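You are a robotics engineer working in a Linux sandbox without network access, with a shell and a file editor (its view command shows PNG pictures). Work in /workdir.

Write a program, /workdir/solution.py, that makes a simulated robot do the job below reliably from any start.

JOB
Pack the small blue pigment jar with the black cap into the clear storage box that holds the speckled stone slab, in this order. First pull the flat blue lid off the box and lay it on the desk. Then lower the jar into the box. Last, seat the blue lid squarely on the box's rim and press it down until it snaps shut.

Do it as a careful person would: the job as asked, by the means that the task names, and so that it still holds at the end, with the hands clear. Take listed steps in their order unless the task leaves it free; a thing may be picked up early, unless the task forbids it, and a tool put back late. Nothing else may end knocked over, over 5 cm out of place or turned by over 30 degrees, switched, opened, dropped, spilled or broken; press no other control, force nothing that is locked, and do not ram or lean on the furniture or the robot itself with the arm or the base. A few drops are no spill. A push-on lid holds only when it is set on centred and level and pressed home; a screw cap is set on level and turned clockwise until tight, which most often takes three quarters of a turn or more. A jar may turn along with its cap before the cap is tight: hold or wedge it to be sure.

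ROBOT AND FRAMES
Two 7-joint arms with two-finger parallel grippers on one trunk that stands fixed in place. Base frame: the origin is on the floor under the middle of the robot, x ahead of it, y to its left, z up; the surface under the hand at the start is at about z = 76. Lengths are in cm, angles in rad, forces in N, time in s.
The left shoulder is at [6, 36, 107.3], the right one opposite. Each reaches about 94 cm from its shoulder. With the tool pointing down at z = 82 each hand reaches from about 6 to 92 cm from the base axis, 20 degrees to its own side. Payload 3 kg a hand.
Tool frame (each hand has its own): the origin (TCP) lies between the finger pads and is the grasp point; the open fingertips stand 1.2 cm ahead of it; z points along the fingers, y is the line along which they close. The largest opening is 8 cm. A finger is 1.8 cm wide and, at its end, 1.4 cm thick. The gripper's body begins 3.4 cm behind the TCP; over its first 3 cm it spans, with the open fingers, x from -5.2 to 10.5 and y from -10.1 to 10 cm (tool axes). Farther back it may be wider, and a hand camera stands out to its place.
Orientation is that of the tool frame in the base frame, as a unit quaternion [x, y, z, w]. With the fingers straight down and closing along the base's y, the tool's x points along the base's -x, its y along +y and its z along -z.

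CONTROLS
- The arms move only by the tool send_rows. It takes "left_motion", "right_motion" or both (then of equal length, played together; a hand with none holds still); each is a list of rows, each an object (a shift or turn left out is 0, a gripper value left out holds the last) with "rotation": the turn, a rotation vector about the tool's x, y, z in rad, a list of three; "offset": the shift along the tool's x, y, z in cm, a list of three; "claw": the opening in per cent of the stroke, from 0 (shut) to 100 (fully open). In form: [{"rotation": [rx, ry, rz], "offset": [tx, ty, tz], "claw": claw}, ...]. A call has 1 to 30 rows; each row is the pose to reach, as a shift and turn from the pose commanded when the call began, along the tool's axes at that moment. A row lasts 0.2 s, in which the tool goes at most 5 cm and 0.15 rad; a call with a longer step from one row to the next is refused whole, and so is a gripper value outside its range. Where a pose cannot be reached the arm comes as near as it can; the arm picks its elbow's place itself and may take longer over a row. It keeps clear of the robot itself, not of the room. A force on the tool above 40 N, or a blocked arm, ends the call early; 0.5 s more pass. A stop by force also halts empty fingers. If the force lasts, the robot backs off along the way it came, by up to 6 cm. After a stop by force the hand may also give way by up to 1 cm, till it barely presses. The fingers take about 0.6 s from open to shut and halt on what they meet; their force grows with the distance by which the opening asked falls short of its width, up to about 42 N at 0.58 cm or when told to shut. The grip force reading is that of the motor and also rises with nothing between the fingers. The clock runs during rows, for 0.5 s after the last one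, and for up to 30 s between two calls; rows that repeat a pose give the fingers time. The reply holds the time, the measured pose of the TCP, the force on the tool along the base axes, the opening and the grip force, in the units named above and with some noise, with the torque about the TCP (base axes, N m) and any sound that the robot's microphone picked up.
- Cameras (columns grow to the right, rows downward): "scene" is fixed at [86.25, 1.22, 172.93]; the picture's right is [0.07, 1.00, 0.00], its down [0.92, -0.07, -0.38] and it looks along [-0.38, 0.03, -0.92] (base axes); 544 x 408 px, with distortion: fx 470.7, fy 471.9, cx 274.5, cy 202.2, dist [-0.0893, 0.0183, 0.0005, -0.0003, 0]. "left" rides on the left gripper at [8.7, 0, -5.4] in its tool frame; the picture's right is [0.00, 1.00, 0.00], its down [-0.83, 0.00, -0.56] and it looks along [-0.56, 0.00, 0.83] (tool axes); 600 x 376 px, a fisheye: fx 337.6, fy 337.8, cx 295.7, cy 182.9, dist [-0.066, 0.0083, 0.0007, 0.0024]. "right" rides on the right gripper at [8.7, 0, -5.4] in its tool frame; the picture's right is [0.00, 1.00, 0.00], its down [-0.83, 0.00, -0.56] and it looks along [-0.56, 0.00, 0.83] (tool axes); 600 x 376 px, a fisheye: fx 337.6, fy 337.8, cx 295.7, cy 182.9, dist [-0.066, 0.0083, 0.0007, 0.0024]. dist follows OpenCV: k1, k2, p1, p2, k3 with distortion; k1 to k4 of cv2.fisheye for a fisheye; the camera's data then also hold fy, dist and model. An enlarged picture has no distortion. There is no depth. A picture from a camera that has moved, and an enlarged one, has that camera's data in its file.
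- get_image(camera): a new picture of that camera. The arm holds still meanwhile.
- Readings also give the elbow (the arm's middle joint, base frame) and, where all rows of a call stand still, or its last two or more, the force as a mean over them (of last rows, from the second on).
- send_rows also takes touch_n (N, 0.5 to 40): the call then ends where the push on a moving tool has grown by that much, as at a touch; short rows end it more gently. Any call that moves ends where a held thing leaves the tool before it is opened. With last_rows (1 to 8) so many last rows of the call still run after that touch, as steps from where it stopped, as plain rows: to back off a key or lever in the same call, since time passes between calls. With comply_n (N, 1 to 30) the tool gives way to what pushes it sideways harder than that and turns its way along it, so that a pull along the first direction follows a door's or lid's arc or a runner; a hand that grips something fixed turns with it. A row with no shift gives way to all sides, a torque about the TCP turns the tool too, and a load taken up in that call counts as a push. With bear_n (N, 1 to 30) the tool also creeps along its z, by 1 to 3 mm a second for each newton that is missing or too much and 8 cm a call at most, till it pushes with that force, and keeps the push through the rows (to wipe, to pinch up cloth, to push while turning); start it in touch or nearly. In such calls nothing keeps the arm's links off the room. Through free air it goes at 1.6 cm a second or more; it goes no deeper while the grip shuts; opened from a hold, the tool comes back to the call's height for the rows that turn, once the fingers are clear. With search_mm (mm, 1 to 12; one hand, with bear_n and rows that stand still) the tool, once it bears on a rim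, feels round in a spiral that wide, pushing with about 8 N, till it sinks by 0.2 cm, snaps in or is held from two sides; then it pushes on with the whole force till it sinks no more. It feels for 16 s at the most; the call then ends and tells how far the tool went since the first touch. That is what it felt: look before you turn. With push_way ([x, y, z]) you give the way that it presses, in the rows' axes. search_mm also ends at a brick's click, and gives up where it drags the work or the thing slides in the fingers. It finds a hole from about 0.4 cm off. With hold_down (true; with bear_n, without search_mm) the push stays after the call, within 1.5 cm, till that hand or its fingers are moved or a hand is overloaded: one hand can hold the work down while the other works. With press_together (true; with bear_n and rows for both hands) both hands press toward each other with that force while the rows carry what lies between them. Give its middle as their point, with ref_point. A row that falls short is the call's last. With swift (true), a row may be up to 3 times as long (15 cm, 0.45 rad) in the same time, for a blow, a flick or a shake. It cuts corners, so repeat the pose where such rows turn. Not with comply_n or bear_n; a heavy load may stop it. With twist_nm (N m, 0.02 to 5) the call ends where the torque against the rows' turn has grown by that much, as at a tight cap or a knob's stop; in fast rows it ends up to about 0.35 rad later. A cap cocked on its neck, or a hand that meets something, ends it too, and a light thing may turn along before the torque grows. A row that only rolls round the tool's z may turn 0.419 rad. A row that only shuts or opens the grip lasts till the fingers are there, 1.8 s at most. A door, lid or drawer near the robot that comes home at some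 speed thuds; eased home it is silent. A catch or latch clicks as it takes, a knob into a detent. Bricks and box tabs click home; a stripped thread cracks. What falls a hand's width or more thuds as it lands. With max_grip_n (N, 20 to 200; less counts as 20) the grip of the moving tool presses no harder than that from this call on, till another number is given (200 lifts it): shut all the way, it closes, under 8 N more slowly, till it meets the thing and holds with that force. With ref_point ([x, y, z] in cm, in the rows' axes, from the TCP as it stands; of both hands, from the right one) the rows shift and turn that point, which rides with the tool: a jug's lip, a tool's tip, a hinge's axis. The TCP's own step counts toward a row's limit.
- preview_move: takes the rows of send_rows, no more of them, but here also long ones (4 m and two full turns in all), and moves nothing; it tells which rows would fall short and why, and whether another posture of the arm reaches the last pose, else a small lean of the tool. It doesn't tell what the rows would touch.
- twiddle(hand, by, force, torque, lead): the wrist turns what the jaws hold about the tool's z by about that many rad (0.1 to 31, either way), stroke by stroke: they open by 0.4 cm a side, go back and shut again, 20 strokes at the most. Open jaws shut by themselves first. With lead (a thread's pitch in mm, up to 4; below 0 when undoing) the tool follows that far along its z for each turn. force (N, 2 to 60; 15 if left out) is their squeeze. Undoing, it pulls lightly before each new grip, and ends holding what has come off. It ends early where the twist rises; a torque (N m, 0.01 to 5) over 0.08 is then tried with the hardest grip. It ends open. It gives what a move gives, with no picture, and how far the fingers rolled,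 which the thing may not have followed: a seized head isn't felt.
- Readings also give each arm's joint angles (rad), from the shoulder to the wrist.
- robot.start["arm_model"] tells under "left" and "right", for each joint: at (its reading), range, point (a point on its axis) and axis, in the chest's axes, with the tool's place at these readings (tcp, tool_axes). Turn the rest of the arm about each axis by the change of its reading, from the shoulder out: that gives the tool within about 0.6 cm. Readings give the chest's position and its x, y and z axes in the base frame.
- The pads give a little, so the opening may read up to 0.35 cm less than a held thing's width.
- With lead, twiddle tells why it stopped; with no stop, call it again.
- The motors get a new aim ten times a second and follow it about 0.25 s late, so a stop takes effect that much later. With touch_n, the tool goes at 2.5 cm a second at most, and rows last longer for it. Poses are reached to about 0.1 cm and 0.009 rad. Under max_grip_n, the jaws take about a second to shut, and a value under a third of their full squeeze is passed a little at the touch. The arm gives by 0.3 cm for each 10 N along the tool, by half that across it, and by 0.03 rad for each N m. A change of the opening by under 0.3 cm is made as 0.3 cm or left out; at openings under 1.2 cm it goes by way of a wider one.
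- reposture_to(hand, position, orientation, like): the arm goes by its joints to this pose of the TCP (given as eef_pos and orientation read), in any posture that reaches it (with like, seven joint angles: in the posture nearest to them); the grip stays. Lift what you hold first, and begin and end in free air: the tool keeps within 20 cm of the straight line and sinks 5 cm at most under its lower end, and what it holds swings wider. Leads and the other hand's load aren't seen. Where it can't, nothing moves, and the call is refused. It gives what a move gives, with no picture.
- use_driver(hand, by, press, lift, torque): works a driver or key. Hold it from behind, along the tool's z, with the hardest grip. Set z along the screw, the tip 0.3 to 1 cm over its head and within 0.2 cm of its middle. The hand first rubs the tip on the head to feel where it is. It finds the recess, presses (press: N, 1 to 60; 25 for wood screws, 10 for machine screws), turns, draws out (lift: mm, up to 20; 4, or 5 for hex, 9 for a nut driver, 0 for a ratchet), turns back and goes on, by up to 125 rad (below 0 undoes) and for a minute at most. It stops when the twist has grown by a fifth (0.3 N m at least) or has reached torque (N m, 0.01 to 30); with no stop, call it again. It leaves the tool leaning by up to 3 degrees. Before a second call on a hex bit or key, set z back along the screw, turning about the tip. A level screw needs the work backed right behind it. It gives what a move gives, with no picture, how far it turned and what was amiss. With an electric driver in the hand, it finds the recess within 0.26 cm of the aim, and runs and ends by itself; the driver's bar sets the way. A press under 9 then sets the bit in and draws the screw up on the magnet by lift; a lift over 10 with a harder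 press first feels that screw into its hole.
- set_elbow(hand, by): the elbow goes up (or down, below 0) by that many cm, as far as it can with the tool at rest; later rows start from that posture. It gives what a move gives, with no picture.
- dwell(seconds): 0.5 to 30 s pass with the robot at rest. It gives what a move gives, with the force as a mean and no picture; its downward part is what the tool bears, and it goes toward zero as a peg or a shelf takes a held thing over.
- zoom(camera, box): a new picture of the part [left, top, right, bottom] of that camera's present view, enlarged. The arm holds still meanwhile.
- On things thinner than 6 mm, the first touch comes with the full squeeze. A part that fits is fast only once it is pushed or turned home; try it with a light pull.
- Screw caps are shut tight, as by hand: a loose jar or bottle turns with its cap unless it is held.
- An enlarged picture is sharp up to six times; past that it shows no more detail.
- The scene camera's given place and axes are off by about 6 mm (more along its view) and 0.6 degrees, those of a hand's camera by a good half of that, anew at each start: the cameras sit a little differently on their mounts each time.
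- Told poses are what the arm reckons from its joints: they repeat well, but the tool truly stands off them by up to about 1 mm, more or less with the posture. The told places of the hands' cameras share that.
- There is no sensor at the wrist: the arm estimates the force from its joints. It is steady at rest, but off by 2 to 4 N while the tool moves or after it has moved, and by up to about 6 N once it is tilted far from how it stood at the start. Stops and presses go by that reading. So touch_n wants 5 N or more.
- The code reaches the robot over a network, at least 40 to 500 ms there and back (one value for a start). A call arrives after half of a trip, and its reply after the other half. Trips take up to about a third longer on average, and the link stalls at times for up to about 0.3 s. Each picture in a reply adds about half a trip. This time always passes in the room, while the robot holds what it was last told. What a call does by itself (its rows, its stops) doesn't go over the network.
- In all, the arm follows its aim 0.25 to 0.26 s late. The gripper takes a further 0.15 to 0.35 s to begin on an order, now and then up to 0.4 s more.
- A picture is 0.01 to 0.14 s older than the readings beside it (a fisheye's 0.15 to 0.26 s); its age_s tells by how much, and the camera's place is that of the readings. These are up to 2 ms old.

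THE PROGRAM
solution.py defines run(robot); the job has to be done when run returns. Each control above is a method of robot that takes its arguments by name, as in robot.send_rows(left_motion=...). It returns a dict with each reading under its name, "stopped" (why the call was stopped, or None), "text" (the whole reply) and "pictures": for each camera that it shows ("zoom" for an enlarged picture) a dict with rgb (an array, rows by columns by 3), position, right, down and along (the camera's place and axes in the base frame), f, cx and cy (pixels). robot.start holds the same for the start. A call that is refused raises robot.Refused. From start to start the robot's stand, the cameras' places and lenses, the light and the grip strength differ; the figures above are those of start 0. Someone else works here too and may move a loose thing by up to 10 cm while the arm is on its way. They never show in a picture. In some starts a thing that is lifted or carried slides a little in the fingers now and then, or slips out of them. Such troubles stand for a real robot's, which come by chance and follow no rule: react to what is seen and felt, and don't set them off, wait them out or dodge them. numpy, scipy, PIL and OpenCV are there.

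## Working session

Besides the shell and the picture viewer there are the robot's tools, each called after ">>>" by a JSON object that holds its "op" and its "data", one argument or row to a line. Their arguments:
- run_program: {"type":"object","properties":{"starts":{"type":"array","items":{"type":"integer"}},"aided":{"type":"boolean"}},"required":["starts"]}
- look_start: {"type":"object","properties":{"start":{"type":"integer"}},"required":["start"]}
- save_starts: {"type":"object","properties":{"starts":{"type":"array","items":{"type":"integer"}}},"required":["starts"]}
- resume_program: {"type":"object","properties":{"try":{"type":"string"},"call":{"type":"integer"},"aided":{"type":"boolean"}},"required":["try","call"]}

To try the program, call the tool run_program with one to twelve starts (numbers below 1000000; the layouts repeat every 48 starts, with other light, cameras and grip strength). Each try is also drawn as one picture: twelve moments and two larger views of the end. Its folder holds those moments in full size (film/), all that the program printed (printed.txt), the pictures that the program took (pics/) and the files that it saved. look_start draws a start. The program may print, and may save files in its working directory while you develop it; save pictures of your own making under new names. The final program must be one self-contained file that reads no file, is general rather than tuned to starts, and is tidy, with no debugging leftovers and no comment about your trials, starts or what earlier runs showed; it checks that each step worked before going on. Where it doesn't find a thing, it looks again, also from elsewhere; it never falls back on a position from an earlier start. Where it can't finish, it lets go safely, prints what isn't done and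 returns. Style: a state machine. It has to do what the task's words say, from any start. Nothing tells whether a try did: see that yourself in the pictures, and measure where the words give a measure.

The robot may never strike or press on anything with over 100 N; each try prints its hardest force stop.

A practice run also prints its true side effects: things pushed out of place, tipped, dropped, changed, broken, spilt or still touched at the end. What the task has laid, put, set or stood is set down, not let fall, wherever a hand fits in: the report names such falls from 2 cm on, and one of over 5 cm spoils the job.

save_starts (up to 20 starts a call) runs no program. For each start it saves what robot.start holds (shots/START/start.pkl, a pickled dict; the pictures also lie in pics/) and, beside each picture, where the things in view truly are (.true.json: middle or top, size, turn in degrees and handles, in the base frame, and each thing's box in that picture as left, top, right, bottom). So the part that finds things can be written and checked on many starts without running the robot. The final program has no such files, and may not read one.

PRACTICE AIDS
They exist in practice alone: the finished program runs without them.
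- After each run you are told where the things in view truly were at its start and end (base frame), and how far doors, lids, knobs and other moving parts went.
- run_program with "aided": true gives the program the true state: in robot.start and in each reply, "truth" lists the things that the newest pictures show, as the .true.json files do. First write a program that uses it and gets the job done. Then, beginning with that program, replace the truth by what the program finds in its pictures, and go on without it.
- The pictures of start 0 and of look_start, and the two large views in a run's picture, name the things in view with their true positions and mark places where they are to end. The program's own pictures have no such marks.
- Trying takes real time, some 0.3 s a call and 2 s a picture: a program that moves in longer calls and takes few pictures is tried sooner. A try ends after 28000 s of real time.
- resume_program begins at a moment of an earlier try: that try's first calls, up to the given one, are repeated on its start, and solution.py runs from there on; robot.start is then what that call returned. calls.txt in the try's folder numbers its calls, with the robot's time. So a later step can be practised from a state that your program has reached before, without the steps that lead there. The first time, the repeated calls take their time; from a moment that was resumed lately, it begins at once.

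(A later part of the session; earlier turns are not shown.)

```bash
cd /workdir && cat mk.sh && wc -l main.py && sed -n 1,520p main.py
```

```text
#!/bin/bash
cat main.py "$@" > solution.py
1006 main.py
"""Pack the pigment jar into the clear storage box and snap the blue lid shut.

Lengths are in cm. A "place" is (x, y, yaw in degrees) of a thing's middle in the base frame; the
x of the box and of the lid runs along their long side.

The lid is wider than the jaws and holds harder than the box weighs. So one hand levers it loose
against the other, and both carry it between the sides of their open fingers. The clear box is
followed by the speckles of its slab. Lid and slab are always measured from the same view relative
to the box, which cancels the camera's mounting error.
"""
import re
from collections import Counter, namedtuple
from itertools import chain, product

import cv2
import numpy as np
from scipy.optimize import least_squares
from scipy.spatial.transform import Rotation

DESK = 76.0
RIM = DESK + 11.2
SLAB = DESK + 1.6
BOX_HALF = np.array([11.0, 8.7])
LID_HALF = np.array([11.55, 9.3])
LID_THICK = 1.4
LID_ROUNDING = 0.45
JAR_RADIUS = 2.6
CAP_RADIUS = 2.35
JAR_HEIGHT = 7.5

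SIDE = {"left": 1, "right": -1}
SHOULDER = {"left": np.array([6.0, 36.0]), "right": np.array([6.0, -36.0])}
REACH = 79.5                 # level distance from the shoulder, fingers down at the desk
TRAVEL = RIM + 16.0          # height at which the hands move freely
FINGERTIP = 1.2              # how far the fingertips stand ahead of the TCP
HAND = np.hstack([part.reshape(3, -1) for part in (       # points that fill it, in the tool frame
    np.mgrid[-0.9:0.9:3j, -5.6:5.6:15j, -3.4:1.2:7j],     # open fingers
    np.mgrid[-5.2:5.2:13j, -10.1:10.1:25j, -10:-3.4:8j],  # body
    np.mgrid[5.2:10.6:7j, -3:3:8j, -10:-3.4:8j])]).T      # camera

PRY_PUSHES = (0.9, 1.3, 1.7, 1.7)   # how far each hand is aimed into the box's wall
CLAMP_PUSH = 0.6             # the same for the lid's edge
CLAMP_X = -5.0               # where along the lid the hands hold it
CLAMP_GAP = 0.7              # room beside the lid on the way down
LID_ASIDE = 31.0             # from the box's middle to that of the lid laid down
JAR_ASIDE = np.array([0.0, 27.0, 0.0])   # open desk for the jar, in the box's axes
JAR_GRIP_DEPTHS = (1.7, 1.0)
JAR_LIKENESS = 0.52
CENTRED = 0.15
SLAB_PLAY = np.array([[0, 0, 0], [0.35, 0, 0], [-0.35, 0, 0], [0, 0.3, 0], [0, -0.3, 0]])
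UP = np.array([0.0, 0.0, 1.0])

Jar = namedtuple("Jar", "middle axis")                # the axis points to the cap
Grip = namedtuple("Grip", "position axes end_axes")   # end_axes: the hand as it lets go


class Setback(Exception):
    """A step did not work and may be tried again."""


# ------------------------------------------------------------------------------------ geometry

def rot(axis, degrees):
    return Rotation.from_euler(axis, degrees, degrees=True).as_matrix()


def frame(z, x):
    """The tool orientation with its fingers along z and its camera side toward x."""
    z = np.array(z, float) / np.linalg.norm(z)
    x = np.array(x, float) - z * np.dot(x, z)
    x /= np.linalg.norm(x)
    return np.column_stack([x, np.cross(z, x), z])


def at(place, points):
    """Points given in a place's axes (z stays the height), in the base frame."""
    return np.asarray(points, float) @ rot("z", place[2]).T + [place[0], place[1], 0.0]


def within(place, points):
    """The level positions of base-frame points in a place's axes."""
    return (np.asarray(points)[..., :2] - place[:2]) @ rot("z", place[2])[:2, :2]


def pose_at(place, position, orientation):
    return at(place, position), rot("z", place[2]) @ orientation


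def apart(a, b):
    """The largest distance between like points of a lid at two places."""
    return np.hypot(*(a - b)[:2]) + np.radians(abs(a[2] - b[2])) * LID_HALF[0]


def level(heading):
    return rot("z", heading)[:, 0]


def downward(heading, lean=0.0):
    """Fingers down, with the camera's side toward `heading` and lowered by `lean` degrees."""
    return rot("z", heading) @ rot("y", lean) @ frame([0, 0, -1], [1, 0, 0])


def wrist_turn(hand, axes):
    """The camera's heading, counted so that it does not jump within the wrist's range."""
    heading = np.degrees(np.arctan2(axes[0, 1], -axes[1, 1]))
    return SIDE[hand] * ((SIDE[hand] * heading + 55) % 360 - 55)


def survey_pose(place, top):
    """The right hand's view onto a lid's top and, below its edge, the slab."""
    return pose_at(place, [0, -17.3, top + 15], downward(-90, 20))


def clamp_poses(place, bottom, push):
    """Both hands with the flat sides of their open fingers against the lid's long edges."""
    poses = {}
    for hand, side in SIDE.items():
        axes = downward(90 * side, -1)
        edge = np.array([CLAMP_X, side * (LID_HALF[1] - push), bottom + 0.2])
        poses[hand] = pose_at(place, edge - axes @ [-0.9, 0, FINGERTIP], axes)
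    return poses


def backstop_pose(box, push):
    """The left fingertips against the box's wall, steep enough to stay over the jar."""
    axes = downward(-90, -40)
    wall = np.array([-3.8, BOX_HALF[1] - push, RIM - 1.25])
    return pose_at(box, wall - axes @ [0.9, 0, FINGERTIP], axes)


def lever_pose(box, push, roll, height):
    """The right hand level: one finger on the wall, the other at `height` under the lid's brim."""
    axes = rot("y", -roll) @ rot("z", -4.5) @ rot("x", -5) @ frame([0, 1, 0], [0, 0, 1])
    position = np.array([0, 0, height]) - axes @ [0.9, 1.9, FINGERTIP]
    position[1] = push - BOX_HALF[1] - (axes @ [0.9, -1.9, FINGERTIP])[1]
    return pose_at(box, position, axes)


def stands(axis):
    return axis[2] > 0.5


def beyond_wall(box, points):
    """How far points are outside the box's wall, seen from above; below 0 for those inside."""
    return np.max(np.abs(within(box, points)) - BOX_HALF, axis=-1)


def resting(spots, axis, box):
    """Jars with that axis over the given spots, on the desk or, within the box, on the slab."""
    floor = np.where(beyond_wall(box, spots) < 0, SLAB, DESK)
    height = floor + (JAR_HEIGHT / 2 if stands(axis) else JAR_RADIUS)
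    return Jar(spots * [1, 1, 0] + height[..., None] * UP, axis)


def jar_grips(jar):
    """Ways to take the jar, best first. Only an upright hand on a standing jar fits the box."""
    if stands(jar.axis):
        top = jar.middle + JAR_HEIGHT / 2 * UP
        return [Grip(top - depth * UP, downward(heading, lean), downward(90, lean))
                for lean, depth, heading in product((0, 30), JAR_GRIP_DEPTHS, (90, 180, 135, 45, 0))]
    heading = np.degrees(np.arctan2(jar.axis[1], jar.axis[0]))
    side = jar.middle + 0.4 * UP
    righting = [Grip(side + 1.6 * jar.axis, downward(heading, 20), downward(-90, -70))]
    across = [Grip(side + along * jar.axis, downward(heading + turn), downward(180))
              for along, turn in product((0, 2.2, -2.2), (0, 180))]
    by_its_ends = [Grip(side + 0.9 * UP + out * level(heading + turn), downward(heading + turn, 32),
                        downward(90, 32)) for out, turn in product((0.8, 1.6), (90, -90))]
    return righting + across + by_its_ends


def hand_fits(grip, box):
    """Whether the left wrist can turn to the grip, with the open hand clear of the box's wall."""
    points = grip.position + HAND @ grip.axes.T
    touching = (np.abs(beyond_wall(box, points)) < 0.5) & (points[:, 2] < RIM + 0.2)
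    return -30 < wrist_turn("left", grip.axes) < 265 and not touching.any()


# -------------------------------------------------------------------------------------- vision

def project(pic, points):
    """The pixels of base-frame points; those that the lens cannot see fall outside the picture."""
    rays = np.asarray(points, float) - pic["position"]
    depth = np.maximum(rays @ np.array(pic["along"]), 1e-3)
    a, b = rays @ np.array(pic["right"]) / depth, rays @ np.array(pic["down"]) / depth
    radius = np.maximum(np.hypot(a, b), 1e-9)
    scale, seen = 1.0, radius < 1.2
    if pic.get("model") == "fisheye":
        angle = np.arctan(radius)
        scale = angle * np.polyval([*pic["dist"][::-1], 1], angle ** 2) / radius
        seen = angle < 1.3
    elif pic.get("dist") is not None:
        scale = np.polyval([pic["dist"][1], pic["dist"][0], 1], radius ** 2)
    pixels = np.stack([pic["cx"] + pic["f"] * a * scale,
                       pic["cy"] + pic.get("fy", pic["f"]) * b * scale], axis=-1)
    return np.where(seen[..., None], pixels, -1e3)


def sample(image, pixels, outside=0.0):
    """The image's values at a two-dimensional array of pixels."""
    return cv2.remap(image, pixels.astype(np.float32), None, cv2.INTER_LINEAR,
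                     borderMode=cv2.BORDER_CONSTANT, borderValue=(outside,) * 3)


def grid(place, half, cell, z):
    """Level points round a place: rows run along its x, columns along its y."""
    xs, ys = (np.arange(-round(h / cell), round(h / cell) + 1) * cell for h in half)
    x, y = np.meshgrid(xs, ys, indexing="ij")
    return at(place, np.stack([x, y, np.full_like(x, z)], axis=-1))


def colours(pic):
    return np.asarray(pic["rgb"], np.float32)


def blueness(rgb):
    return (rgb[..., 2] - np.maximum(rgb[..., 0], rgb[..., 1])) / (rgb[..., 2] + 25)


def spot_lid(pic, bottom):
    """The rough place of a lid at that height, and how well blue fills it and no more."""
    cell = 0.5
    blue = np.clip((blueness(colours(pic)) - 0.2) * 10, -1, 1)
    inner, outer = (tuple(int(2 * (h + more) / cell) for h in LID_HALF[::-1]) for more in (0, 4))
    best_place, best = None, 0.0
    for yaw in range(-90, 90, 5):
        points = grid(np.array([58.0, 0.0, yaw]), (75, 75), cell, bottom + LID_THICK)
        top_view = sample(blue, project(pic, points))
        cover = cv2.blur(top_view, inner) - np.maximum(cv2.blur(top_view, outer) - 0.4, 0) * 1.5
        cover *= (np.abs(points[..., 0] - 58) < 28) & (np.abs(points[..., 1]) < 55)
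        index = np.unravel_index(cover.argmax(), cover.shape)
        if cover[index] > best:
            best_place, best = np.array([*points[index][:2], yaw]), float(cover[index])
    return best_place, best


def lid_outline(state, eye):
    """Points on the silhouette of a lid at (x, y, yaw, bottom), with their outward directions."""
    place, bottom = state[:3], state[3]
    eye = np.array([*within(place, eye), eye[2]])
    points, normals = [], []
    for axis in (0, 1):
        along = np.eye(3)[1 - axis]
        for sign in (-1, 1):
            out = np.eye(3)[axis] * sign
            facing = eye @ out > LID_HALF[axis]
            middle = out * (LID_HALF[axis] - LID_ROUNDING)
            middle[2] = bottom + (LID_ROUNDING if facing else LID_THICK - LID_ROUNDING)
            normal = np.cross(along, middle - eye)
            normal *= np.sign(normal @ out) / np.linalg.norm(normal)
            steps = np.linspace(-1, 1, 30)[:, None] * (LID_HALF[1 - axis] - 1.2)
            points.append(middle + LID_ROUNDING * normal + steps * along)
            normals.append(np.tile(normal, (len(steps), 1)))
    return at(place, np.vstack(points)), np.vstack(normals) @ rot("z", place[2]).T


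def blue_edges(pic, rgb, points, normals, search):
    """Where blue ends near each outline point: pixel, direction, pixels per cm, whether found."""
    pixels = project(pic, points)
    ways = (project(pic, points + 0.1 * normals) - pixels) * 10
    tangents = np.gradient(pixels.reshape(4, -1, 2), axis=1).reshape(-1, 2)
    across = tangents[:, ::-1] * [1, -1] / (np.linalg.norm(tangents, axis=1)[:, None] + 1e-9)
    scales = np.sum(ways * across, axis=1)
    across *= np.sign(scales)[:, None]
    scales = np.maximum(np.abs(scales), 1.0)
    steps = np.arange(-1, 1.001, 0.5 / (search * np.median(scales) + 4))
    steps *= search * np.median(scales) + 4
    profiles = sample(rgb, pixels[:, None] + steps[:, None] * across[:, None], np.nan)
    blue = blueness(profiles)
    drop = np.nan_to_num(np.where(blue[:, :-8] > 0.15, blue[:, :-8] - blue[:, 8:], 0.0))
    window = drop.argmax(axis=1)[:, None] + np.arange(8)
    change = np.nan_to_num(np.sum(np.diff(profiles, axis=1) ** 2, axis=2))
    weights = np.take_along_axis(change, window, axis=1) + 1e-9
    shifts = np.sum(weights * (steps[window] + 0.25), axis=1) / weights.sum(axis=1)
    return pixels + shifts[:, None] * across, across, scales, drop.max(axis=1) > 0.1


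def fit_lid(pic, place, bottom):
    """The lid's (x, y, yaw, bottom) fitted to its edges from a rough place, or None."""
    rgb = cv2.GaussianBlur(colours(pic), (0, 0), 0.8)
    eye = np.array(pic["position"], float)
    state = np.array([*place, bottom])
    for search in (2.0, 1.2, 0.5, 0.2, 0.2):
        edges, across, scales, found = blue_edges(pic, rgb, *lid_outline(state, eye), search)

        def misfit(trial):
            pixels = project(pic, lid_outline(trial, eye)[0])
            return np.append(found * np.sum((pixels - edges) * across, axis=1) / scales,
                             0.05 * (trial[3] - bottom))

        state = least_squares(misfit, state, loss="cauchy", f_scale=search / 4).x
    per_edge = (found & (np.abs(misfit(state)[:-1]) < 0.15)).reshape(4, -1).mean(axis=1)
    if np.sort(per_edge)[1] < 0.3 or per_edge.mean() < 0.45 or abs(state[3] - bottom) > 1.5:
        return None
    return state


def find_lid(pic, bottom, guess=None):
    """The place of a level lid at that height, or None."""
    state = None if guess is None else fit_lid(pic, guess, bottom)
    if state is None:
        guess, cover = spot_lid(pic, bottom)
        state = fit_lid(pic, guess, bottom) if cover > 0.3 else None
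    return None if state is None else state[:3]


class Slab:
    """Follows the box by the speckles along its slab's right edge."""

    CELL = 0.08
    HALF = (8.4, 2.0)
    MIDDLE = np.array([0.0, -5.5, 0.0])

    def __init__(self, pic, box):
        self.pattern = self.texture(pic, box, 0.0)

    def texture(self, pic, box, margin):
        """The fine grain of the strip seen from above, with a margin all round."""
        pad = 12
        half = np.add(self.HALF, margin + pad * self.CELL)
        points = grid(np.array([*at(box, self.MIDDLE)[:2], box[2]]), half, self.CELL, SLAB)
        gray = np.log(sample(colours(pic).mean(axis=2), project(pic, points), 128.0) + 20)
        grain = cv2.GaussianBlur(gray, (0, 0), 1.2) - cv2.GaussianBlur(gray, (0, 0), 5.0)
        return np.clip(grain[pad:-pad, pad:-pad], -0.12, 0.12)

    def search(self, pic, box, margin, turns):
        best_place, best = box, -1.0
        for turn in turns:
            trial = box + [0, 0, turn]
            scores = cv2.matchTemplate(self.texture(pic, trial, margin), self.pattern,
                                       cv2.TM_CCORR)
            index = np.array(np.unravel_index(scores.argmax(), scores.shape))
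            if scores.max() > best:
                shift = (index - (np.array(scores.shape) - 1) / 2) * self.CELL
                best_place, best = np.array([*at(trial, [*shift, 0])[:2], trial[2]]), scores.max()
        return best_place

    def locate(self, pic, box):
        """The box's place, searched first near `box` and then widely, or None."""
        pattern = (self.pattern / np.linalg.norm(self.pattern)).ravel()

        def misfit(change):
            seen = self.texture(pic, place + change - 1, 0.0).ravel()
            return seen / (np.linalg.norm(seen) + 1e-9) - pattern

        for margin, turns in ((1.6, np.arange(-3, 3.1, 1.5)), (14.0, np.arange(-30, 30.1, 1.5))):
            place = self.search(pic, box, margin, turns)
            fit = least_squares(misfit, np.ones(3), diff_step=[0.02, 0.02, 0.1], max_nfev=12)
            if fit.cost < 0.5:
                return place + fit.x - 1
        return None


class JarView:
    """Rates how well a picture shows the jar's blue body and dark cap at supposed places."""

    def __init__(self, pic):
        rgb = cv2.GaussianBlur(colours(pic), (0, 0), 1.0)
        gray = rgb.mean(axis=2)
        self.pic = pic
        self.blue = np.clip((blueness(rgb) - 0.15) * 6, 0, 1)
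        self.dark = np.clip((0.8 - gray / np.percentile(gray, 85)) * 4, 0, 1) * (1 - self.blue)

    def share(self, mask, jars, radius, angles, heights):
        """The mask's mean on rings round each jar; the angles count from the camera's side."""
        near = np.array(self.pic["position"]) - jars.middle
        near -= np.outer(near @ jars.axis, jars.axis)
        near /= np.linalg.norm(near, axis=1)[:, None] + 1e-9
        angle = np.radians(np.atleast_2d(angles))[..., None]
        ring = np.cos(angle) * near[:, None] + np.sin(angle) * np.cross(jars.axis, near)[:, None]
        points = [jars.middle[:, None] + radius * ring + (height - JAR_HEIGHT / 2) * jars.axis
                  for height in heights]
        return sample(mask, project(self.pic, np.concatenate(points, axis=1))).mean(axis=1)

    def outline(self, jars, grown):
        """The shares of blue on the sides and the foot, and of dark on the top, of a grown jar."""
        along = (np.array(self.pic["position"]) - jars.middle) @ jars.axis
        foot, top = (np.arange(-75, 76, 25) + 180 * (end * along[:, None] > JAR_HEIGHT / 2)
                     for end in (-1, 1))
        return np.array([
            self.share(self.blue, jars, JAR_RADIUS + grown, (-82, 82), (0.7, 2.2, 3.7, 4.4, 5.1)),
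            self.share(self.blue, jars, JAR_RADIUS - 0.1 + grown, foot, [0.1 - grown]),
            self.share(self.dark, jars, CAP_RADIUS + grown, top, [JAR_HEIGHT + grown])])

    def likeness(self, jars):
        front = np.arange(-60, 61, 30)
        body = self.share(self.blue, jars, JAR_RADIUS, front, (0.5, 3.9, 4.6, 5.3))
        cap = self.share(self.dark, jars, CAP_RADIUS, front, [JAR_HEIGHT - 0.5])
        inner, outer = self.outline(jars, -0.5), self.outline(jars, 0.6)
        filled = np.minimum(body, (cap + inner[2]) / 2) + (body + cap + inner.sum(axis=0)) / 5
        return filled / 2 - np.array([0.8, 0.4, 0.2]) @ outer

    def sharpness(self, jars):
        return (self.outline(jars, -0.15) - self.outline(jars, 0.15)).mean(axis=0)


def find_jar(pic, middle, half, box):
    """The jar, standing or lying in a rectangle round `middle`, or None."""
    view = JarView(pic)
    points = grid(np.array([*middle[:2], 0.0]), half, 0.5, DESK + 4)
    blue = sample(view.blue, project(pic, points))
    spots = points[(cv2.blur(blue, (11, 11)) > 0.15) & (cv2.blur(blue, (31, 31)) < 0.35)]
    best, rough = JAR_LIKENESS, None
    for axis in [UP, *map(level, range(0, 360, 15))] if len(spots) else ():
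        scores = view.likeness(resting(spots, axis, box))
        if scores.max() > best:
            best, rough = scores.max(), Jar(spots[scores.argmax()], axis)
    if rough is None:
        return None
    spots = grid(np.array([*rough.middle[:2], 0.0]), (1.0, 1.0), 0.1, 0.0).reshape(-1, 3)
    turns = [0] if stands(rough.axis) else range(-16, 17, 2)
    jars = [resting(spots, rot("z", turn) @ rough.axis, box) for turn in turns]
    scores = np.array([view.sharpness(jar) for jar in jars])
    weights = np.maximum(scores - scores.max() + 0.1, 0)
    axis = weights.sum(axis=1) @ [jar.axis for jar in jars]
    return Jar(weights.sum(axis=0) @ jars[0].middle / weights.sum(), axis / np.linalg.norm(axis))


def free_place(pic, wanted, suits):
    """The suitable place nearest to `wanted` where the lid would lie on bare desk, or None."""
    cell = 0.25
    points = grid(wanted, (26, 20), cell, DESK)
    rgb = cv2.medianBlur(sample(colours(pic), project(pic, points)).astype(np.uint8), 5) + 1.0
    rows, columns = rgb.shape[0] // 2, rgb.shape[1] // 2
    ratio = np.log(rgb / np.median(rgb[rows - 40:rows + 40, columns - 30:columns + 30], (0, 1)))
    taken = (ratio.mean(axis=2) < -0.6) | (np.ptp(ratio, axis=2) > 0.25)
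    size = tuple(2 * int((h + 0.5) / cell) + 1 for h in LID_HALF[::-1])
    share = cv2.blur(taken.astype(np.float32), size)
    cost = share + 0.003 * np.linalg.norm(points[..., :2] - wanted[:2], axis=2)
    for index in zip(*np.unravel_index(np.argsort(cost, axis=None)[:4000], cost.shape)):
        place = np.array([*points[index][:2], wanted[2]])
        if share[index] < 0.12 and suits(place):
            return place
    return None


# ---------------------------------------------------------------------------------------- arms

class Arms:
    """Moves the hands to base-frame poses and keeps the readings and the lid's last sound."""

    def __init__(self, robot):
        self.robot = robot
        self.reading = robot.start
        self.aim = {hand: self.pose(hand) for hand in SIDE}
        self.sound = None

    def pose(self, hand):
        return (np.array(self.reading[hand + "_eef_pos"], float),
                Rotation.from_quat(self.reading[hand + "_orientation"]).as_matrix())

    def force(self, hand):
        return np.array(self.reading[hand + "_ft_force"], float)

    def gap(self, hand):
        return self.reading[hand + "_finger_gap"]

    def squeeze(self):
        """How hard the hands press toward each other."""
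        way = self.pose("left")[0] - self.pose("right")[0]
        return (self.force("left") - self.force("right")) @ way / np.linalg.norm(way) / 2

    def picture(self, camera):
        return self.robot.get_image(camera=camera)["pictures"][camera]

    def enlarged(self, camera, box):
        return self.robot.zoom(camera=camera, box=box)["pictures"]["zoom"]

    def play(self, paths, claws=None, preview=False, **options):
        """Follow lists of poses. True if a touch ended them; any other stop is a setback."""
        claws = claws or {}
        for first in range(0, max(map(len, paths.values())), 30):
            parts = {hand: path[first:first + 30] for hand, path in paths.items()}
            rows = {}
            for hand, part in parts.items():
                origin, axes = self.aim[hand]
                claw = {"claw": claws[hand]} if hand in claws else {}
                rows[hand + "_motion"] = [
                    {"offset": (axes.T @ (p - origin)).tolist(),
                     "rotation": Rotation.from_matrix(axes.T @ r).as_rotvec().tolist(), **claw}
                    for p, r in part]
            if preview and "fall short" in self.robot.preview_move(**rows)["text"]:
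                raise Setback("the arms cannot follow that way")
            self.reading = self.robot.send_rows(**rows, **options)
            stopped = self.reading["stopped"]
            heard = " ".join(re.findall(r"^heard.*", self.reading["text"], re.MULTILINE))
            self.sound = [self.sound, *re.findall("pop|snap", heard)][-1]
            for hand, part in parts.items():
                self.aim[hand] = self.pose(hand) if stopped else part[-1]
            if stopped and "touch_n" in options and "left the tool" not in stopped:
                return True
            if stopped:
                raise Setback(stopped)
        return False

    def move(self, goals, step=4.0, rest=0, loaded=False, ease=False, **options):
        """Go straight to poses. Loaded hands start from their aim, free ones from where they are."""
        count, spans = 1, {}
        for hand, (position, axes) in goals.items():
            if not loaded:
                self.aim[hand] = self.pose(hand)
            shift = position - self.aim[hand][0]
            turn = Rotation.from_matrix(self.aim[hand][1].T @ axes).as_rotvec()
            spans[hand] = shift, turn
            count = max(count, np.linalg.norm(shift) / step, np.linalg.norm(turn) / 0.14)
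        count = int(np.ceil(count * (2 if ease else 1)))
        shares = np.arange(1, count + 1) / count
        shares = np.append(shares * (2 - shares) if ease else shares, np.ones(rest))
        paths = {hand: [(self.aim[hand][0] + t * shift,
                         self.aim[hand][1] @ Rotation.from_rotvec(t * turn).as_matrix())
                        for t in shares] for hand, (shift, turn) in spans.items()}
        return self.play(paths, **options)

    def shift(self, hands, by, **options):
        return self.move({hand: (self.aim[hand][0] + by, self.aim[hand][1]) for hand in hands},
                         loaded=True, **options)

    def set_claws(self, claws):
        self.shift(claws, np.zeros(3), rest=3, claws=claws)

    def rise(self, height=TRAVEL - 5, hands=SIDE, step=4.0):
```

```bash
cd /workdir && sed -n 520,1100p main.py
```

```text
    def rise(self, height=TRAVEL - 5, hands=SIDE, step=4.0):
        goals = {hand: (np.array([*self.pose(hand)[0][:2], height]), self.pose(hand)[1])
                 for hand in hands if self.pose(hand)[0][2] < height - 1}
        if goals:
            self.move(goals, step)

    def travel(self, goals, height=TRAVEL - 5, step=4.0, **options):
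        """Go over everything on the desk, turning the way round that the wrist allows."""
        self.rise(height, goals, step)
        starts = {hand: self.pose(hand) for hand in goals}
        turns = {hand: (wrist_turn(hand, starts[hand][1]), wrist_turn(hand, goals[hand][1]))
                 for hand in goals}
        legs = 1 + int(max(abs(last - first) for first, last in turns.values()) / 115)
        for share in np.arange(1, legs) / legs:
            between = {}
            for hand, (position, axes) in goals.items():
                here, now = starts[hand]
                middle = np.maximum(here + share * (position - here), [-np.inf, -np.inf, height])
                heading = np.interp(share, (0, 1), turns[hand])
                between[hand] = middle, frame(now[:, 2] + axes[:, 2], level(heading))
            self.move(between, step)
        if any(p[2] < height for p, _ in goals.values()):
            self.move({hand: (np.array([*p[:2], max(p[2], height)]), r)
                       for hand, (p, r) in goals.items()}, claws=options.get("claws"))
        self.move(goals, step, **options)


# ----------------------------------------------------------------------------------------- job

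class Job:
    """The state machine. Each state begins and ends with empty hands and returns the next one."""

    MOST_TRIES = 12

    def __init__(self, robot):
        self.robot = robot
        self.arms = Arms(robot)
        self.tries = Counter()
        self.to_do = ["take the lid off", "put the jar into the box", "snap the lid shut"]
        self.holding = None
        self.box = self.slab = self.spot = self.lid = None
        self.camera_error = np.zeros(3)    # a lid's place in the standard view, less its true one
        self.seat_error = np.zeros(3)      # where the lid came to lie, less where it was aimed

    def run(self):
        state, trouble = self.find_box, "no step failed outright"
        while state is not None:
            self.tries[state.__name__] += 1
            if self.tries[state.__name__] > self.MOST_TRIES:
                print(f"Not done: {', '.join(self.to_do)}. Stuck at {state.__name__}: {trouble}.")
                break
            try:
                state = state()
            except (Setback, self.robot.Refused) as setback:
                trouble = str(setback)
                print(f"{state.__name__}: {trouble}")
                self.let_go()
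        self.let_go()

    def done(self, step):
        if step in self.to_do:
            self.to_do.remove(step)

    def let_go(self):
        """Set down whatever is held, then take the hands up and clear."""
        arms = self.arms
        for _ in range(3):
            try:
                holding, self.holding = self.holding, None
                if holding == "jar":
                    if arms.gap("left") > JAR_RADIUS and arms.reading["left_gripper_force"] > 8:
                        depth = arms.aim["left"][0][2] - DESK - JAR_RADIUS
                        arms.shift(["left"], [0, 0, -depth], step=0.5, touch_n=6)
                    arms.set_claws({"left": 100})
                if holding == "lid" and arms.squeeze() > 5:
                    depth = arms.aim["left"][0][2] - DESK - FINGERTIP - 0.2
                    arms.shift(SIDE, [0, 0, -depth], step=0.5, touch_n=6)
                if holding in ("lid", "box"):
                    way = arms.aim["left"][0] - arms.aim["right"][0]
                    way *= (1.5 if holding == "lid" else 3.5) / np.linalg.norm(way)
                    arms.move({hand: (arms.aim[hand][0] + side * way, arms.aim[hand][1])
                               for hand, side in SIDE.items()}, step=0.5, loaded=True)
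                arms.rise(TRAVEL)
                return
            except (Setback, self.robot.Refused) as setback:
                print(f"letting go: {setback}")

    # ---- looking

    def left_aside(self, place):
        return pose_at(place, [-2.5, 20, TRAVEL], downward(90))

    def survey(self, place, bottom, left=None):
        """An enlarged picture of a place from the right hand's standard view."""
        goals = {"right": survey_pose(place, bottom + LID_THICK)}
        if left is not None:
            goals["left"] = left
        self.arms.travel(goals, rest=3, claws={"right": 100})
        return self.arms.enlarged("right", [150, 40, 450, 340])

    def lookouts(self):
        """Fresh pictures from one vantage point after another."""
        yield from (self.arms.picture(camera) for camera in ("right", "scene", "left"))
        for x, y in ((48, 32), (60, 20), (40, 20)):
            self.arms.travel({hand: (np.array([x, side * y, TRAVEL + 14]), downward(180))
                              for hand, side in SIDE.items()}, rest=1)
            yield from (self.arms.picture(camera) for camera in ("right", "left", "scene"))

    def lid_in(self, pic, bottom, guess):
        """The true place of the lid in a picture from the standard view, or None."""
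        seen = find_lid(pic, bottom, guess)
        return None if seen is None else seen - self.camera_error

    def survey_lid(self, place, bottom):
        """The lid's place and a picture of it from the standard view, or None."""
        for _ in range(4):
            pic = self.survey(place, bottom)
            seen = self.lid_in(pic, bottom, place)
            if seen is None:
                seen, cover = spot_lid(self.arms.picture("right"), bottom)
                if cover < 0.3 or apart(seen, place) < 1:
                    return None
            elif apart(seen, place) < 1.5:
                return seen, pic
            place = seen
        return None

    def search_lid(self, place, bottom):
        """Like survey_lid, but looks all over the desk when the lid is not near `place`."""
        found = None if place is None else self.survey_lid(place, bottom)
        for pic in () if found else self.lookouts():
            place = find_lid(pic, bottom)
            found = None if place is None else self.survey_lid(place, bottom)
            if found:
                break
        if not found:
            raise Setback("the lid is not to be seen lying level")
        return found

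    def survey_box(self, left=None):
        """Bring the box's place up to date and return the picture from the standard view."""
        for _ in range(4):
            pic = self.survey(self.box, RIM, left)
            seen = self.slab.locate(pic, self.box)
            if seen is not None and apart(seen, self.box) < 1.0:
                self.box = seen
                return pic
            for other in self.lookouts() if seen is None else ():
                seen = self.slab.locate(other, self.box)
                if seen is not None:
                    break
            if seen is None:
                break
            self.box, left = seen, None
        raise Setback("the box is not to be seen")

    def suits_lid(self, place, margin=0.9):
        """Whether both hands can get at a lid that lies there, the left camera clear of the box."""
        poses = clamp_poses(place, DESK, -CLAMP_GAP)
        if any(np.linalg.norm(poses[hand][0][:2] - SHOULDER[hand]) > REACH - margin for hand in SIDE):
            return False
        position, axes = poses["left"]
        corners = [within(self.box, position + axes @ [x, y, 0])
                   for x, y in ((10.6, -3), (10.6, 3), (5.2, -10.1), (5.2, 10.1))]
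        return abs(place[2]) < 20 and all(y < -BOX_HALF[1] - margin for _, y in corners)

    # ---- handling the lid

    def poise_to_pry(self, box):
        self.arms.travel({"right": lever_pose(box, -11.5, 2, RIM + 11),
                          "left": pose_at(box, [-3.8, 15, RIM + 11], downward(-90, -40))},
                         claws={"left": 100, "right": 12.5}, rest=3)

    def carry_lid(self, start, low, end, high, step):
        count = int(np.ceil(max(np.hypot(apart(start, end), high - low) / step, 1)))
        poses = [clamp_poses(start + t * (end - start), low + t * (high - low), CLAMP_PUSH)
                 for t in np.append(np.arange(1, count + 1) / count, 1)]
        self.arms.play({hand: [pose[hand] for pose in poses] for hand in SIDE},
                       preview=apart(start, end) > 3)
        if self.arms.squeeze() < 5:
            raise Setback("the lid slipped from between the hands")

    def take_lid(self, place, bottom):
        """Close both hands on the lid, whose place is given as the hands reckon it."""
        arms = self.arms
        arms.travel(clamp_poses(place, bottom + 3, -CLAMP_GAP), step=2.5, ease=True,
                    claws={"left": 100, "right": 100})
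        if not self.lid_between_hands(place, bottom):
            raise Setback("the lid has been moved")
        arms.move(clamp_poses(place, bottom, -CLAMP_GAP), step=0.8, ease=True)
        self.holding = "lid"
        arms.move(clamp_poses(place, bottom, CLAMP_PUSH), step=0.4, rest=2, loaded=True)
        if arms.squeeze() < 5:
            raise Setback("the lid is not between the hands")

    def lid_between_hands(self, place, bottom):
        """Whether the right camera shows the lid's near edge where it is expected."""
        pic = self.arms.picture("right")
        blue = blueness(colours(pic))

        def share(y, z):
            points = at(place, [[(CLAMP_X + x, y, z) for x in np.linspace(-3.5, 3.5, 15)]])
            return np.mean(sample(blue, project(pic, points)) > 0.2)

        inside = share(0.5 - LID_HALF[1], bottom + LID_THICK)
        return inside > 0.6 and share(-LID_HALF[1] - 1.2, bottom) < 0.3

    def lift_lid(self, lid):
        """Lift the lid off the rim. If the box comes along, set both down and return False."""
        self.take_lid(lid, RIM + 0.1)
        self.carry_lid(lid, RIM + 0.1, lid, RIM + 2, 0.6)
        seen = self.slab.locate(self.arms.picture("right"), self.box)
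        if seen is not None and apart(seen, self.box) < 1.0:
            return True
        self.carry_lid(lid, RIM + 2, lid, RIM + 0.1, 0.3)
        self.release_lid(lid, RIM + 0.1)
        return False

    def release_lid(self, place, bottom):
        self.arms.move(clamp_poses(place, bottom, -CLAMP_GAP), step=0.3, loaded=True)
        self.holding = None
        self.arms.rise()

    def rim(self):
        """Where the lid belongs. The slab has play in the box, so each vain press shifts this."""
        return self.box + SLAB_PLAY[self.tries["press_lid"] % len(SLAB_PLAY)]

    def seat_held_lid(self, lid):
        """Bring the lid, held above the rim's height at a place, onto the rim."""
        aim = self.rim() - self.seat_error
        self.carry_lid(lid, RIM + 2, aim, RIM + 2, 1.5)
        self.carry_lid(aim, RIM + 2, aim, RIM + 0.15, 0.3)
        self.release_lid(aim, RIM + 0.15)

    def slide_lid(self):
        """Draw the lid over the desk to its spot, under the right hand's fingertips."""
        arms, top = self.arms, DESK + LID_THICK + FINGERTIP
        arms.travel({"right": pose_at(self.lid, [0, 0, top + 2], downward(-90)),
                     "left": self.left_aside(self.box)}, ease=True)
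        arms.move({"right": pose_at(self.lid, [0, 0, top - 0.5], downward(-90))}, step=0.4, rest=1)
        arms.move({"right": pose_at(self.spot, [0, 0, top - 0.5], downward(-90))}, step=1.0,
                  loaded=True)
        arms.shift(["right"], 3 * UP, step=1.0)
        self.lid = self.spot

    # ---- handling the jar

    def search_jar(self):
        """The jar, roughly: from over the desk left of the box, and then from elsewhere."""
        self.arms.travel({"left": pose_at(self.box, [-7, 22, TRAVEL + 3], downward(180, -10)),
                          "right": pose_at(self.box, [0, -28, TRAVEL], downward(-90))},
                         rest=1, claws={"left": 100})
        for pic in chain([self.arms.picture("left")], self.lookouts()):
            jar = find_jar(pic, at(self.box, [0, 20, 0]), (25, 35), self.box)
            if jar is not None:
                return jar
        raise Setback("the jar is not to be seen")

    def look_at_jar(self, jar, heading):
        """The jar as seen from just over where it is thought to be, or None."""
        self.arms.travel({"left": (np.array([*jar.middle[:2], RIM + 2]), downward(heading))},
                         height=RIM + 2, rest=2)
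        return find_jar(self.arms.picture("left"), jar.middle, (14, 14), self.box)

    def locate_jar(self):
        """Hover until the jar stays put; the mean of two opposite views is where it is."""
        seen = None
        for _ in range(8):
            jar = seen or self.search_jar()
            seen = self.look_at_jar(jar, 180)
            if seen is None or np.linalg.norm(seen.middle - jar.middle) > 0.4:
                continue
            opposite = self.look_at_jar(seen, 0)
            if opposite and np.linalg.norm(opposite.middle - seen.middle) < 2.5 and \
                    opposite.axis @ seen.axis > 0.95:
                axis = seen.axis + opposite.axis
                return Jar((seen.middle + opposite.middle) / 2, axis / np.linalg.norm(axis))
            seen = opposite
        raise Setback("the jar is not to be seen at rest")

    def rake_jar(self, jar):
        """Draw a jar that lies along the box's left wall away from it with the shut fingertips."""
        ends = within(self.box, [jar.middle + along * jar.axis for along in (-2.0, 2.0)])
        x, y = max(ends, key=lambda end: end[1])
        if y < BOX_HALF[1]:
            raise Setback("the hand cannot get at the jar")
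        arms, start = self.arms, BOX_HALF[1] + 3.4
        arms.travel({"left": pose_at(self.box, [x, start, RIM + 4], downward(90, 30))},
                    height=RIM + 4, rest=2, claws={"left": 0})
        arms.move({"left": pose_at(self.box, [x, start, DESK + 4], downward(90, 30))}, step=0.5,
                  touch_n=5)
        arms.shift(["left"], 9 * level(self.box[2] + 90), step=0.5, ease=True)
        arms.shift(["left"], 4 * UP - 3 * level(self.box[2] + 90), step=1.0)

    def take_jar(self, jar, grip):
        arms = self.arms
        arms.travel({"left": (np.array([*grip.position[:2], RIM + 4]), grip.axes)}, height=RIM + 4)
        if arms.move({"left": (grip.position, grip.axes)}, step=0.5, touch_n=7):
            raise Setback("the hand met something on its way down to the jar")
        self.holding = "jar"
        arms.set_claws({"left": 0})
        self.check_jar_held(jar, grip)

    def check_jar_held(self, jar, grip):
        width = JAR_HEIGHT if abs(jar.axis @ grip.axes[:, 1]) > 0.5 else 2 * JAR_RADIUS
        if abs(self.arms.gap("left") + 0.1 - width) > 0.6:
            raise Setback("the jar is not between the fingers")

    def jar_down_pose(self, jar, grip, spot, lift):
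        """The hand's pose that holds the jar `lift` above a spot given in the box's axes."""
        turn = grip.end_axes @ grip.axes.T
        middle = resting(at(self.box, spot), turn @ jar.axis, self.box).middle
        return middle + turn @ (grip.position - jar.middle) + lift * UP, grip.end_axes

    def carry_jar(self, jar, grip, spot):
        """Lift the jar clear of the rim and bring it over a spot."""
        position, axes = self.jar_down_pose(jar, grip, spot, 0.0)
        position[2] = grip.position[2] + RIM - DESK + 2.5
        self.arms.travel({"left": (position, axes)}, height=position[2], step=2.5)
        self.check_jar_held(jar, grip)

    def set_jar_down(self, jar, grip, spot):
        self.arms.move({"left": self.jar_down_pose(jar, grip, spot, 2.5)}, step=2.0)
        self.check_jar_held(jar, grip)
        self.arms.move({"left": self.jar_down_pose(jar, grip, spot, -0.8)}, step=0.25, touch_n=5)
        self.arms.set_claws({"left": 100})
        self.holding = None

    # ---- states

    def find_box(self):
        """Measure the shut box by its lid, seen twice with the camera rolled half a turn.

        The camera's errors across its view cancel in the mean of the two; that along its view
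        shows in the lid's height.
        """
        arms = self.arms
        place, pic = self.search_lid(self.box, RIM)
        first = fit_lid(pic, place + self.camera_error, RIM)
        self.poise_to_pry(place)
        second = fit_lid(arms.picture("right"), place, RIM)
        self.box = place
        if first is None or second is None or apart(first[:3], second[:3]) > 2.5:
            raise Setback("the two views of the box do not agree")
        mean = (first + second) / 2
        self.box = np.array([*at(mean, [0, 1.3 * (mean[3] - RIM), 0])[:2], first[2]])
        self.camera_error = first[:3] - self.box
        self.slab = Slab(pic, self.box)
        return self.pry_lid

    def pry_lid(self):
        """Pinch the box between the hands and roll the right one, which levers the lid up."""
        attempt = self.tries["pry_lid"]
        if attempt > 1:
            if self.lid_in(self.survey_box(), RIM, self.box) is None:
                return self.choose_spot
            self.poise_to_pry(self.box)
        arms, box, low = self.arms, self.box, RIM - 0.25
        push = PRY_PUSHES[min(attempt, len(PRY_PUSHES)) - 1]
        arms.move({"right": lever_pose(box, -2, 2, low), "left": backstop_pose(box, -2)},
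                  step=3.0, ease=True)
        seen = find_lid(arms.picture("right"), RIM, box)
        if seen is None or apart(seen, box) > 2.0:
            raise Setback("the box has been moved")
        self.holding = "box"
        arms.move({"right": lever_pose(box, push, 2, low), "left": backstop_pose(box, push)},
                  step=0.4, rest=2, loaded=True)
        for stroke in range(1, 11):
            roll, lift = 2 + 2.3 * stroke, min(0.2 * stroke, 0.5 + 0.03 * stroke)
            arms.move({"right": lever_pose(box, push, roll, low + lift)}, rest=1, loaded=True)
            if arms.sound == "pop":
                break
        for height in (low + lift, low - 0.1):
            arms.move({"right": lever_pose(box, -0.1, roll, height),
                       "left": backstop_pose(box, -0.1)}, step=0.25, loaded=True)
        self.let_go()
        return self.choose_spot if arms.sound == "pop" or attempt >= 3 else self.pry_lid

    def choose_spot(self):
        """Find bare desk for the lid, to the right of the box."""
        wanted = np.array([self.box[0] - 0.5, self.box[1] - LID_ASIDE, 0.0])
        height = TRAVEL + 2 + 4 * self.tries["choose_spot"]
        self.arms.travel({"right": pose_at(wanted, [0, -9, height], downward(-90))}, rest=1)
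        self.spot = free_place(self.arms.picture("right"), wanted, self.suits_lid)
        if self.spot is None:
            raise Setback("there is no room for the lid on the desk")
        return self.lay_lid

    def lay_lid(self):
        """Lift the loose lid off the box and lay it on the desk."""
        lid = self.lid_in(self.survey_box(self.left_aside(self.box)), RIM, self.box)
        if lid is None:
            return self.check_lid_off
        if not self.lift_lid(lid):
            self.arms.sound = None
            return self.pry_lid
        self.carry_lid(lid, RIM + 2, self.spot, RIM + 2, 1.5)
        self.carry_lid(self.spot, RIM + 2, self.spot, DESK + 1, 1.0)
        self.carry_lid(self.spot, DESK + 1, self.spot, DESK, 0.25)
        self.release_lid(self.spot, DESK)
        return self.check_lid_off

    def check_lid_off(self):
        """See that the lid lies on the desk."""
        self.lid, _ = self.search_lid(self.spot, DESK)
        self.done("take the lid off")
        return self.stow_jar

    def stow_jar(self):
        """Set the jar on the slab. One that lies, or stands too near the box, is put right first."""
        self.survey_box(self.left_aside(self.box))
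        jar = self.locate_jar()
        grip = next((grip for grip in jar_grips(jar) if hand_fits(grip, self.box)), None)
        if grip is None and beyond_wall(self.box, jar.middle) < 0:
            print("The jar has fallen into the box, where the hand cannot get at it.")
            return self.check_jar
        if grip is None:
            self.rake_jar(jar)
            return self.stow_jar
        self.take_jar(jar, grip)
        if not (stands(jar.axis) and np.allclose(grip.axes[:, 2], -UP)):
            self.carry_jar(jar, grip, JAR_ASIDE)
            self.set_jar_down(jar, grip, JAR_ASIDE)
            return self.stow_jar
        self.carry_jar(jar, grip, np.zeros(3))
        self.survey_box()
        self.carry_jar(jar, grip, np.zeros(3))
        self.set_jar_down(jar, grip, np.zeros(3))
        return self.check_jar

    def check_jar(self):
        """See that the jar is in the box."""
        self.arms.travel({"left": pose_at(self.box, [0, 3, TRAVEL], downward(90))}, rest=1)
        jar = find_jar(self.arms.picture("left"), self.box, BOX_HALF, self.box)
        if jar is None or beyond_wall(self.box, jar.middle) > 0:
            return self.stow_jar
        self.done("put the jar into the box")
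        return self.replace_lid

    def replace_lid(self):
        """Carry the lid back and set it on the rim."""
        if self.lid_in(self.survey_box(self.left_aside(self.box)), RIM, self.box) is not None:
            return self.centre_lid
        self.lid, _ = self.search_lid(self.lid, DESK)
        if not self.suits_lid(self.lid, margin=0.3):
            self.slide_lid()
            return self.replace_lid
        self.take_lid(self.lid, DESK)
        self.carry_lid(self.lid, DESK, self.lid, RIM + 2, 1.0)
        self.seat_held_lid(self.lid)
        return self.centre_lid

    def centre_lid(self):
        """Compare lid and box, and set the lid on anew while it is off centre."""
        lid = self.lid_in(self.survey_box(), RIM, self.box)
        if lid is None:
            return self.replace_lid
        error = lid - self.rim()
        if self.arms.sound == "snap" or (np.hypot(*error[:2]) < CENTRED and abs(error[2]) < 0.6):
            return self.press_lid
        if apart(lid, self.rim()) < 1.5 and not self.tries["press_lid"]:
            self.seat_error += error
        if not self.lift_lid(lid):
            return self.finish
        self.seat_held_lid(lid)
        return self.centre_lid

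    def press_lid(self):
        """Press on the lid's middle, harder step by step, until it snaps."""
        arms, top = self.arms, RIM + LID_THICK + FINGERTIP + 0.1
        arms.travel({"right": pose_at(self.box, [0, 0, top + 0.6], downward(-90)),
                     "left": self.left_aside(self.box + [0, 5, 0])}, step=2.0, ease=True)
        unloaded = arms.force("right")[2]
        for depth in np.arange(0.5, 2.3, 0.25):
            arms.move({"right": pose_at(self.box, [0, 0, top - depth], downward(-90))}, step=0.2,
                      rest=1, loaded=True)
            if arms.sound == "snap" or arms.force("right")[2] - unloaded > 31:
                break
        arms.shift(["right"], 4 * UP, step=0.8)
        return self.finish if arms.sound == "snap" else self.centre_lid

    def finish(self):
        print("Done: the jar is in the box and the lid has snapped shut.")


def run(robot):
    Job(robot).run()
```

```bash
cd /workdir && cat ed.py && awk 'length>100{print FILENAME": "FNR": "length}' main.py && cat dev.py
```

```text
s=open('/workdir/main.py').read()
def rep(a,b,c=1):
    global s
    assert s.count(a)>=1,a
    s=s.replace(a,b) if c==0 else s.replace(a,b,c)
def between(a,b,new):
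    global s
    i=s.index(a); j=s.index(b,i); s=s[:i]+new+s[j:]
def save(): open('/workdir/main.py','w').write(s)
main.py: 160: 101
main.py: 496: 101
main.py: 679: 102
main.py: 929: 101


# ---- practice logging
np.set_printoptions(precision=2, suppress=True, linewidth=200)
_N={'clear storage box':'B','storage box lid':'L','lapis jar':'J','ink slab':'S'}
class _Proxy:
    def __init__(s,r):
        s._r=r; s.Refused=r.Refused; s.start=r.start; s.T={}; s.prev={}; s.note(r.start,True)
    def note(s,rep,quiet=False):
        for t in rep.get('truth') or []:
            n=_N.get(t['name'])
            if not n: continue
            k=np.array([*t['centre'],((t.get('yaw') or 0)+(90 if n!='S' else 0)+90)%180-90,t.get('tilt') or 0]); s.T[n]=k
            p=s.prev.get(n)
            if p is None: s.prev[n]=k
            elif n!='S' and (np.abs(p-k)[:3].max()>0.35 or np.abs(p-k)[3:].max()>1.5):
                s.prev[n]=k; print('{%s %s}'%(n,' '.join('%g'%v for v in k)),end=' ')
    def __getattr__(s,name):
        f=getattr(s._r,name)
        def g(**kw):
            rep=f(**kw)
            if name in('get_image','zoom'): s.note(rep)
            elif name=='send_rows':
                for l in rep['text'].split('\n'):
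                    if not l.startswith(('left_','right_','clock','chest','left joints','right joints','stops so far')) and l.strip():
                        print('<%s>'%(l[:17]+' touch' if 'as much as was asked' in l else l[:90]),end=' ')
            return rep
        return g
def _wrap(name,after=None):
    f=getattr(Job,name)
    def g(self,*a,**k):
        if after is None: print('\n'+name+'@%.0f'%self.arms.reading['clock'],end=' ')
        r=f(self,*a,**k)
        if after: after(self,r,a)
        return r
    g.__name__=name; setattr(Job,name,g)
def _t(self,n): return self.robot.T[n][[0,1,3]]
_wrap('find_box',lambda s,r,a:print('err',s.box-_t(s,'B'),'cam',s.camera_error,end=' '))
_wrap('choose_spot',lambda s,r,a:print('spot',s.spot-s.box,end=' '))
_wrap('locate_jar',lambda s,r,a:print('jarerr',r.middle-s.robot.T['J'][:3],'U' if stands(r.axis) else 'cap%.0f'%np.degrees(np.arctan2(r.axis[1],r.axis[0])),end=' '))
_wrap('lid_in',lambda s,r,a:print('lid-box',r-s.box,'true',_t(s,'L')-_t(s,'B'),end=' ') if r is not None and a[1]==RIM and s.slab else None)
_wrap('take_jar',lambda s,r,a:print('grip h%.0f lean%.0f gap%.2f'%(wrist_turn('left',a[1].axes),np.degrees(np.arccos(-a[1].axes[2,2])),s.arms.gap('left')),end=' '))
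_wrap('lift_lid',lambda s,r,a:print('stays',r,end=' '))
_wrap('take_lid',lambda s,r,a:print('sq%.0f'%s.arms.squeeze(),end=' '))
for _n in ('rake_jar','find_box','pry_lid','lay_lid','stow_jar','replace_lid','centre_lid','press_lid','slide_lid'):
    if hasattr(Job,_n): _wrap(_n)
_play=Arms.play
def _p(self,*a,**k):
    n=self.sound; r=_play(self,*a,**k)
    if self.sound!=n: print('F',self.force('right'),end=' ')
    return r
Arms.play=_p
def run(robot):
    Job(_Proxy(robot)).run()
```

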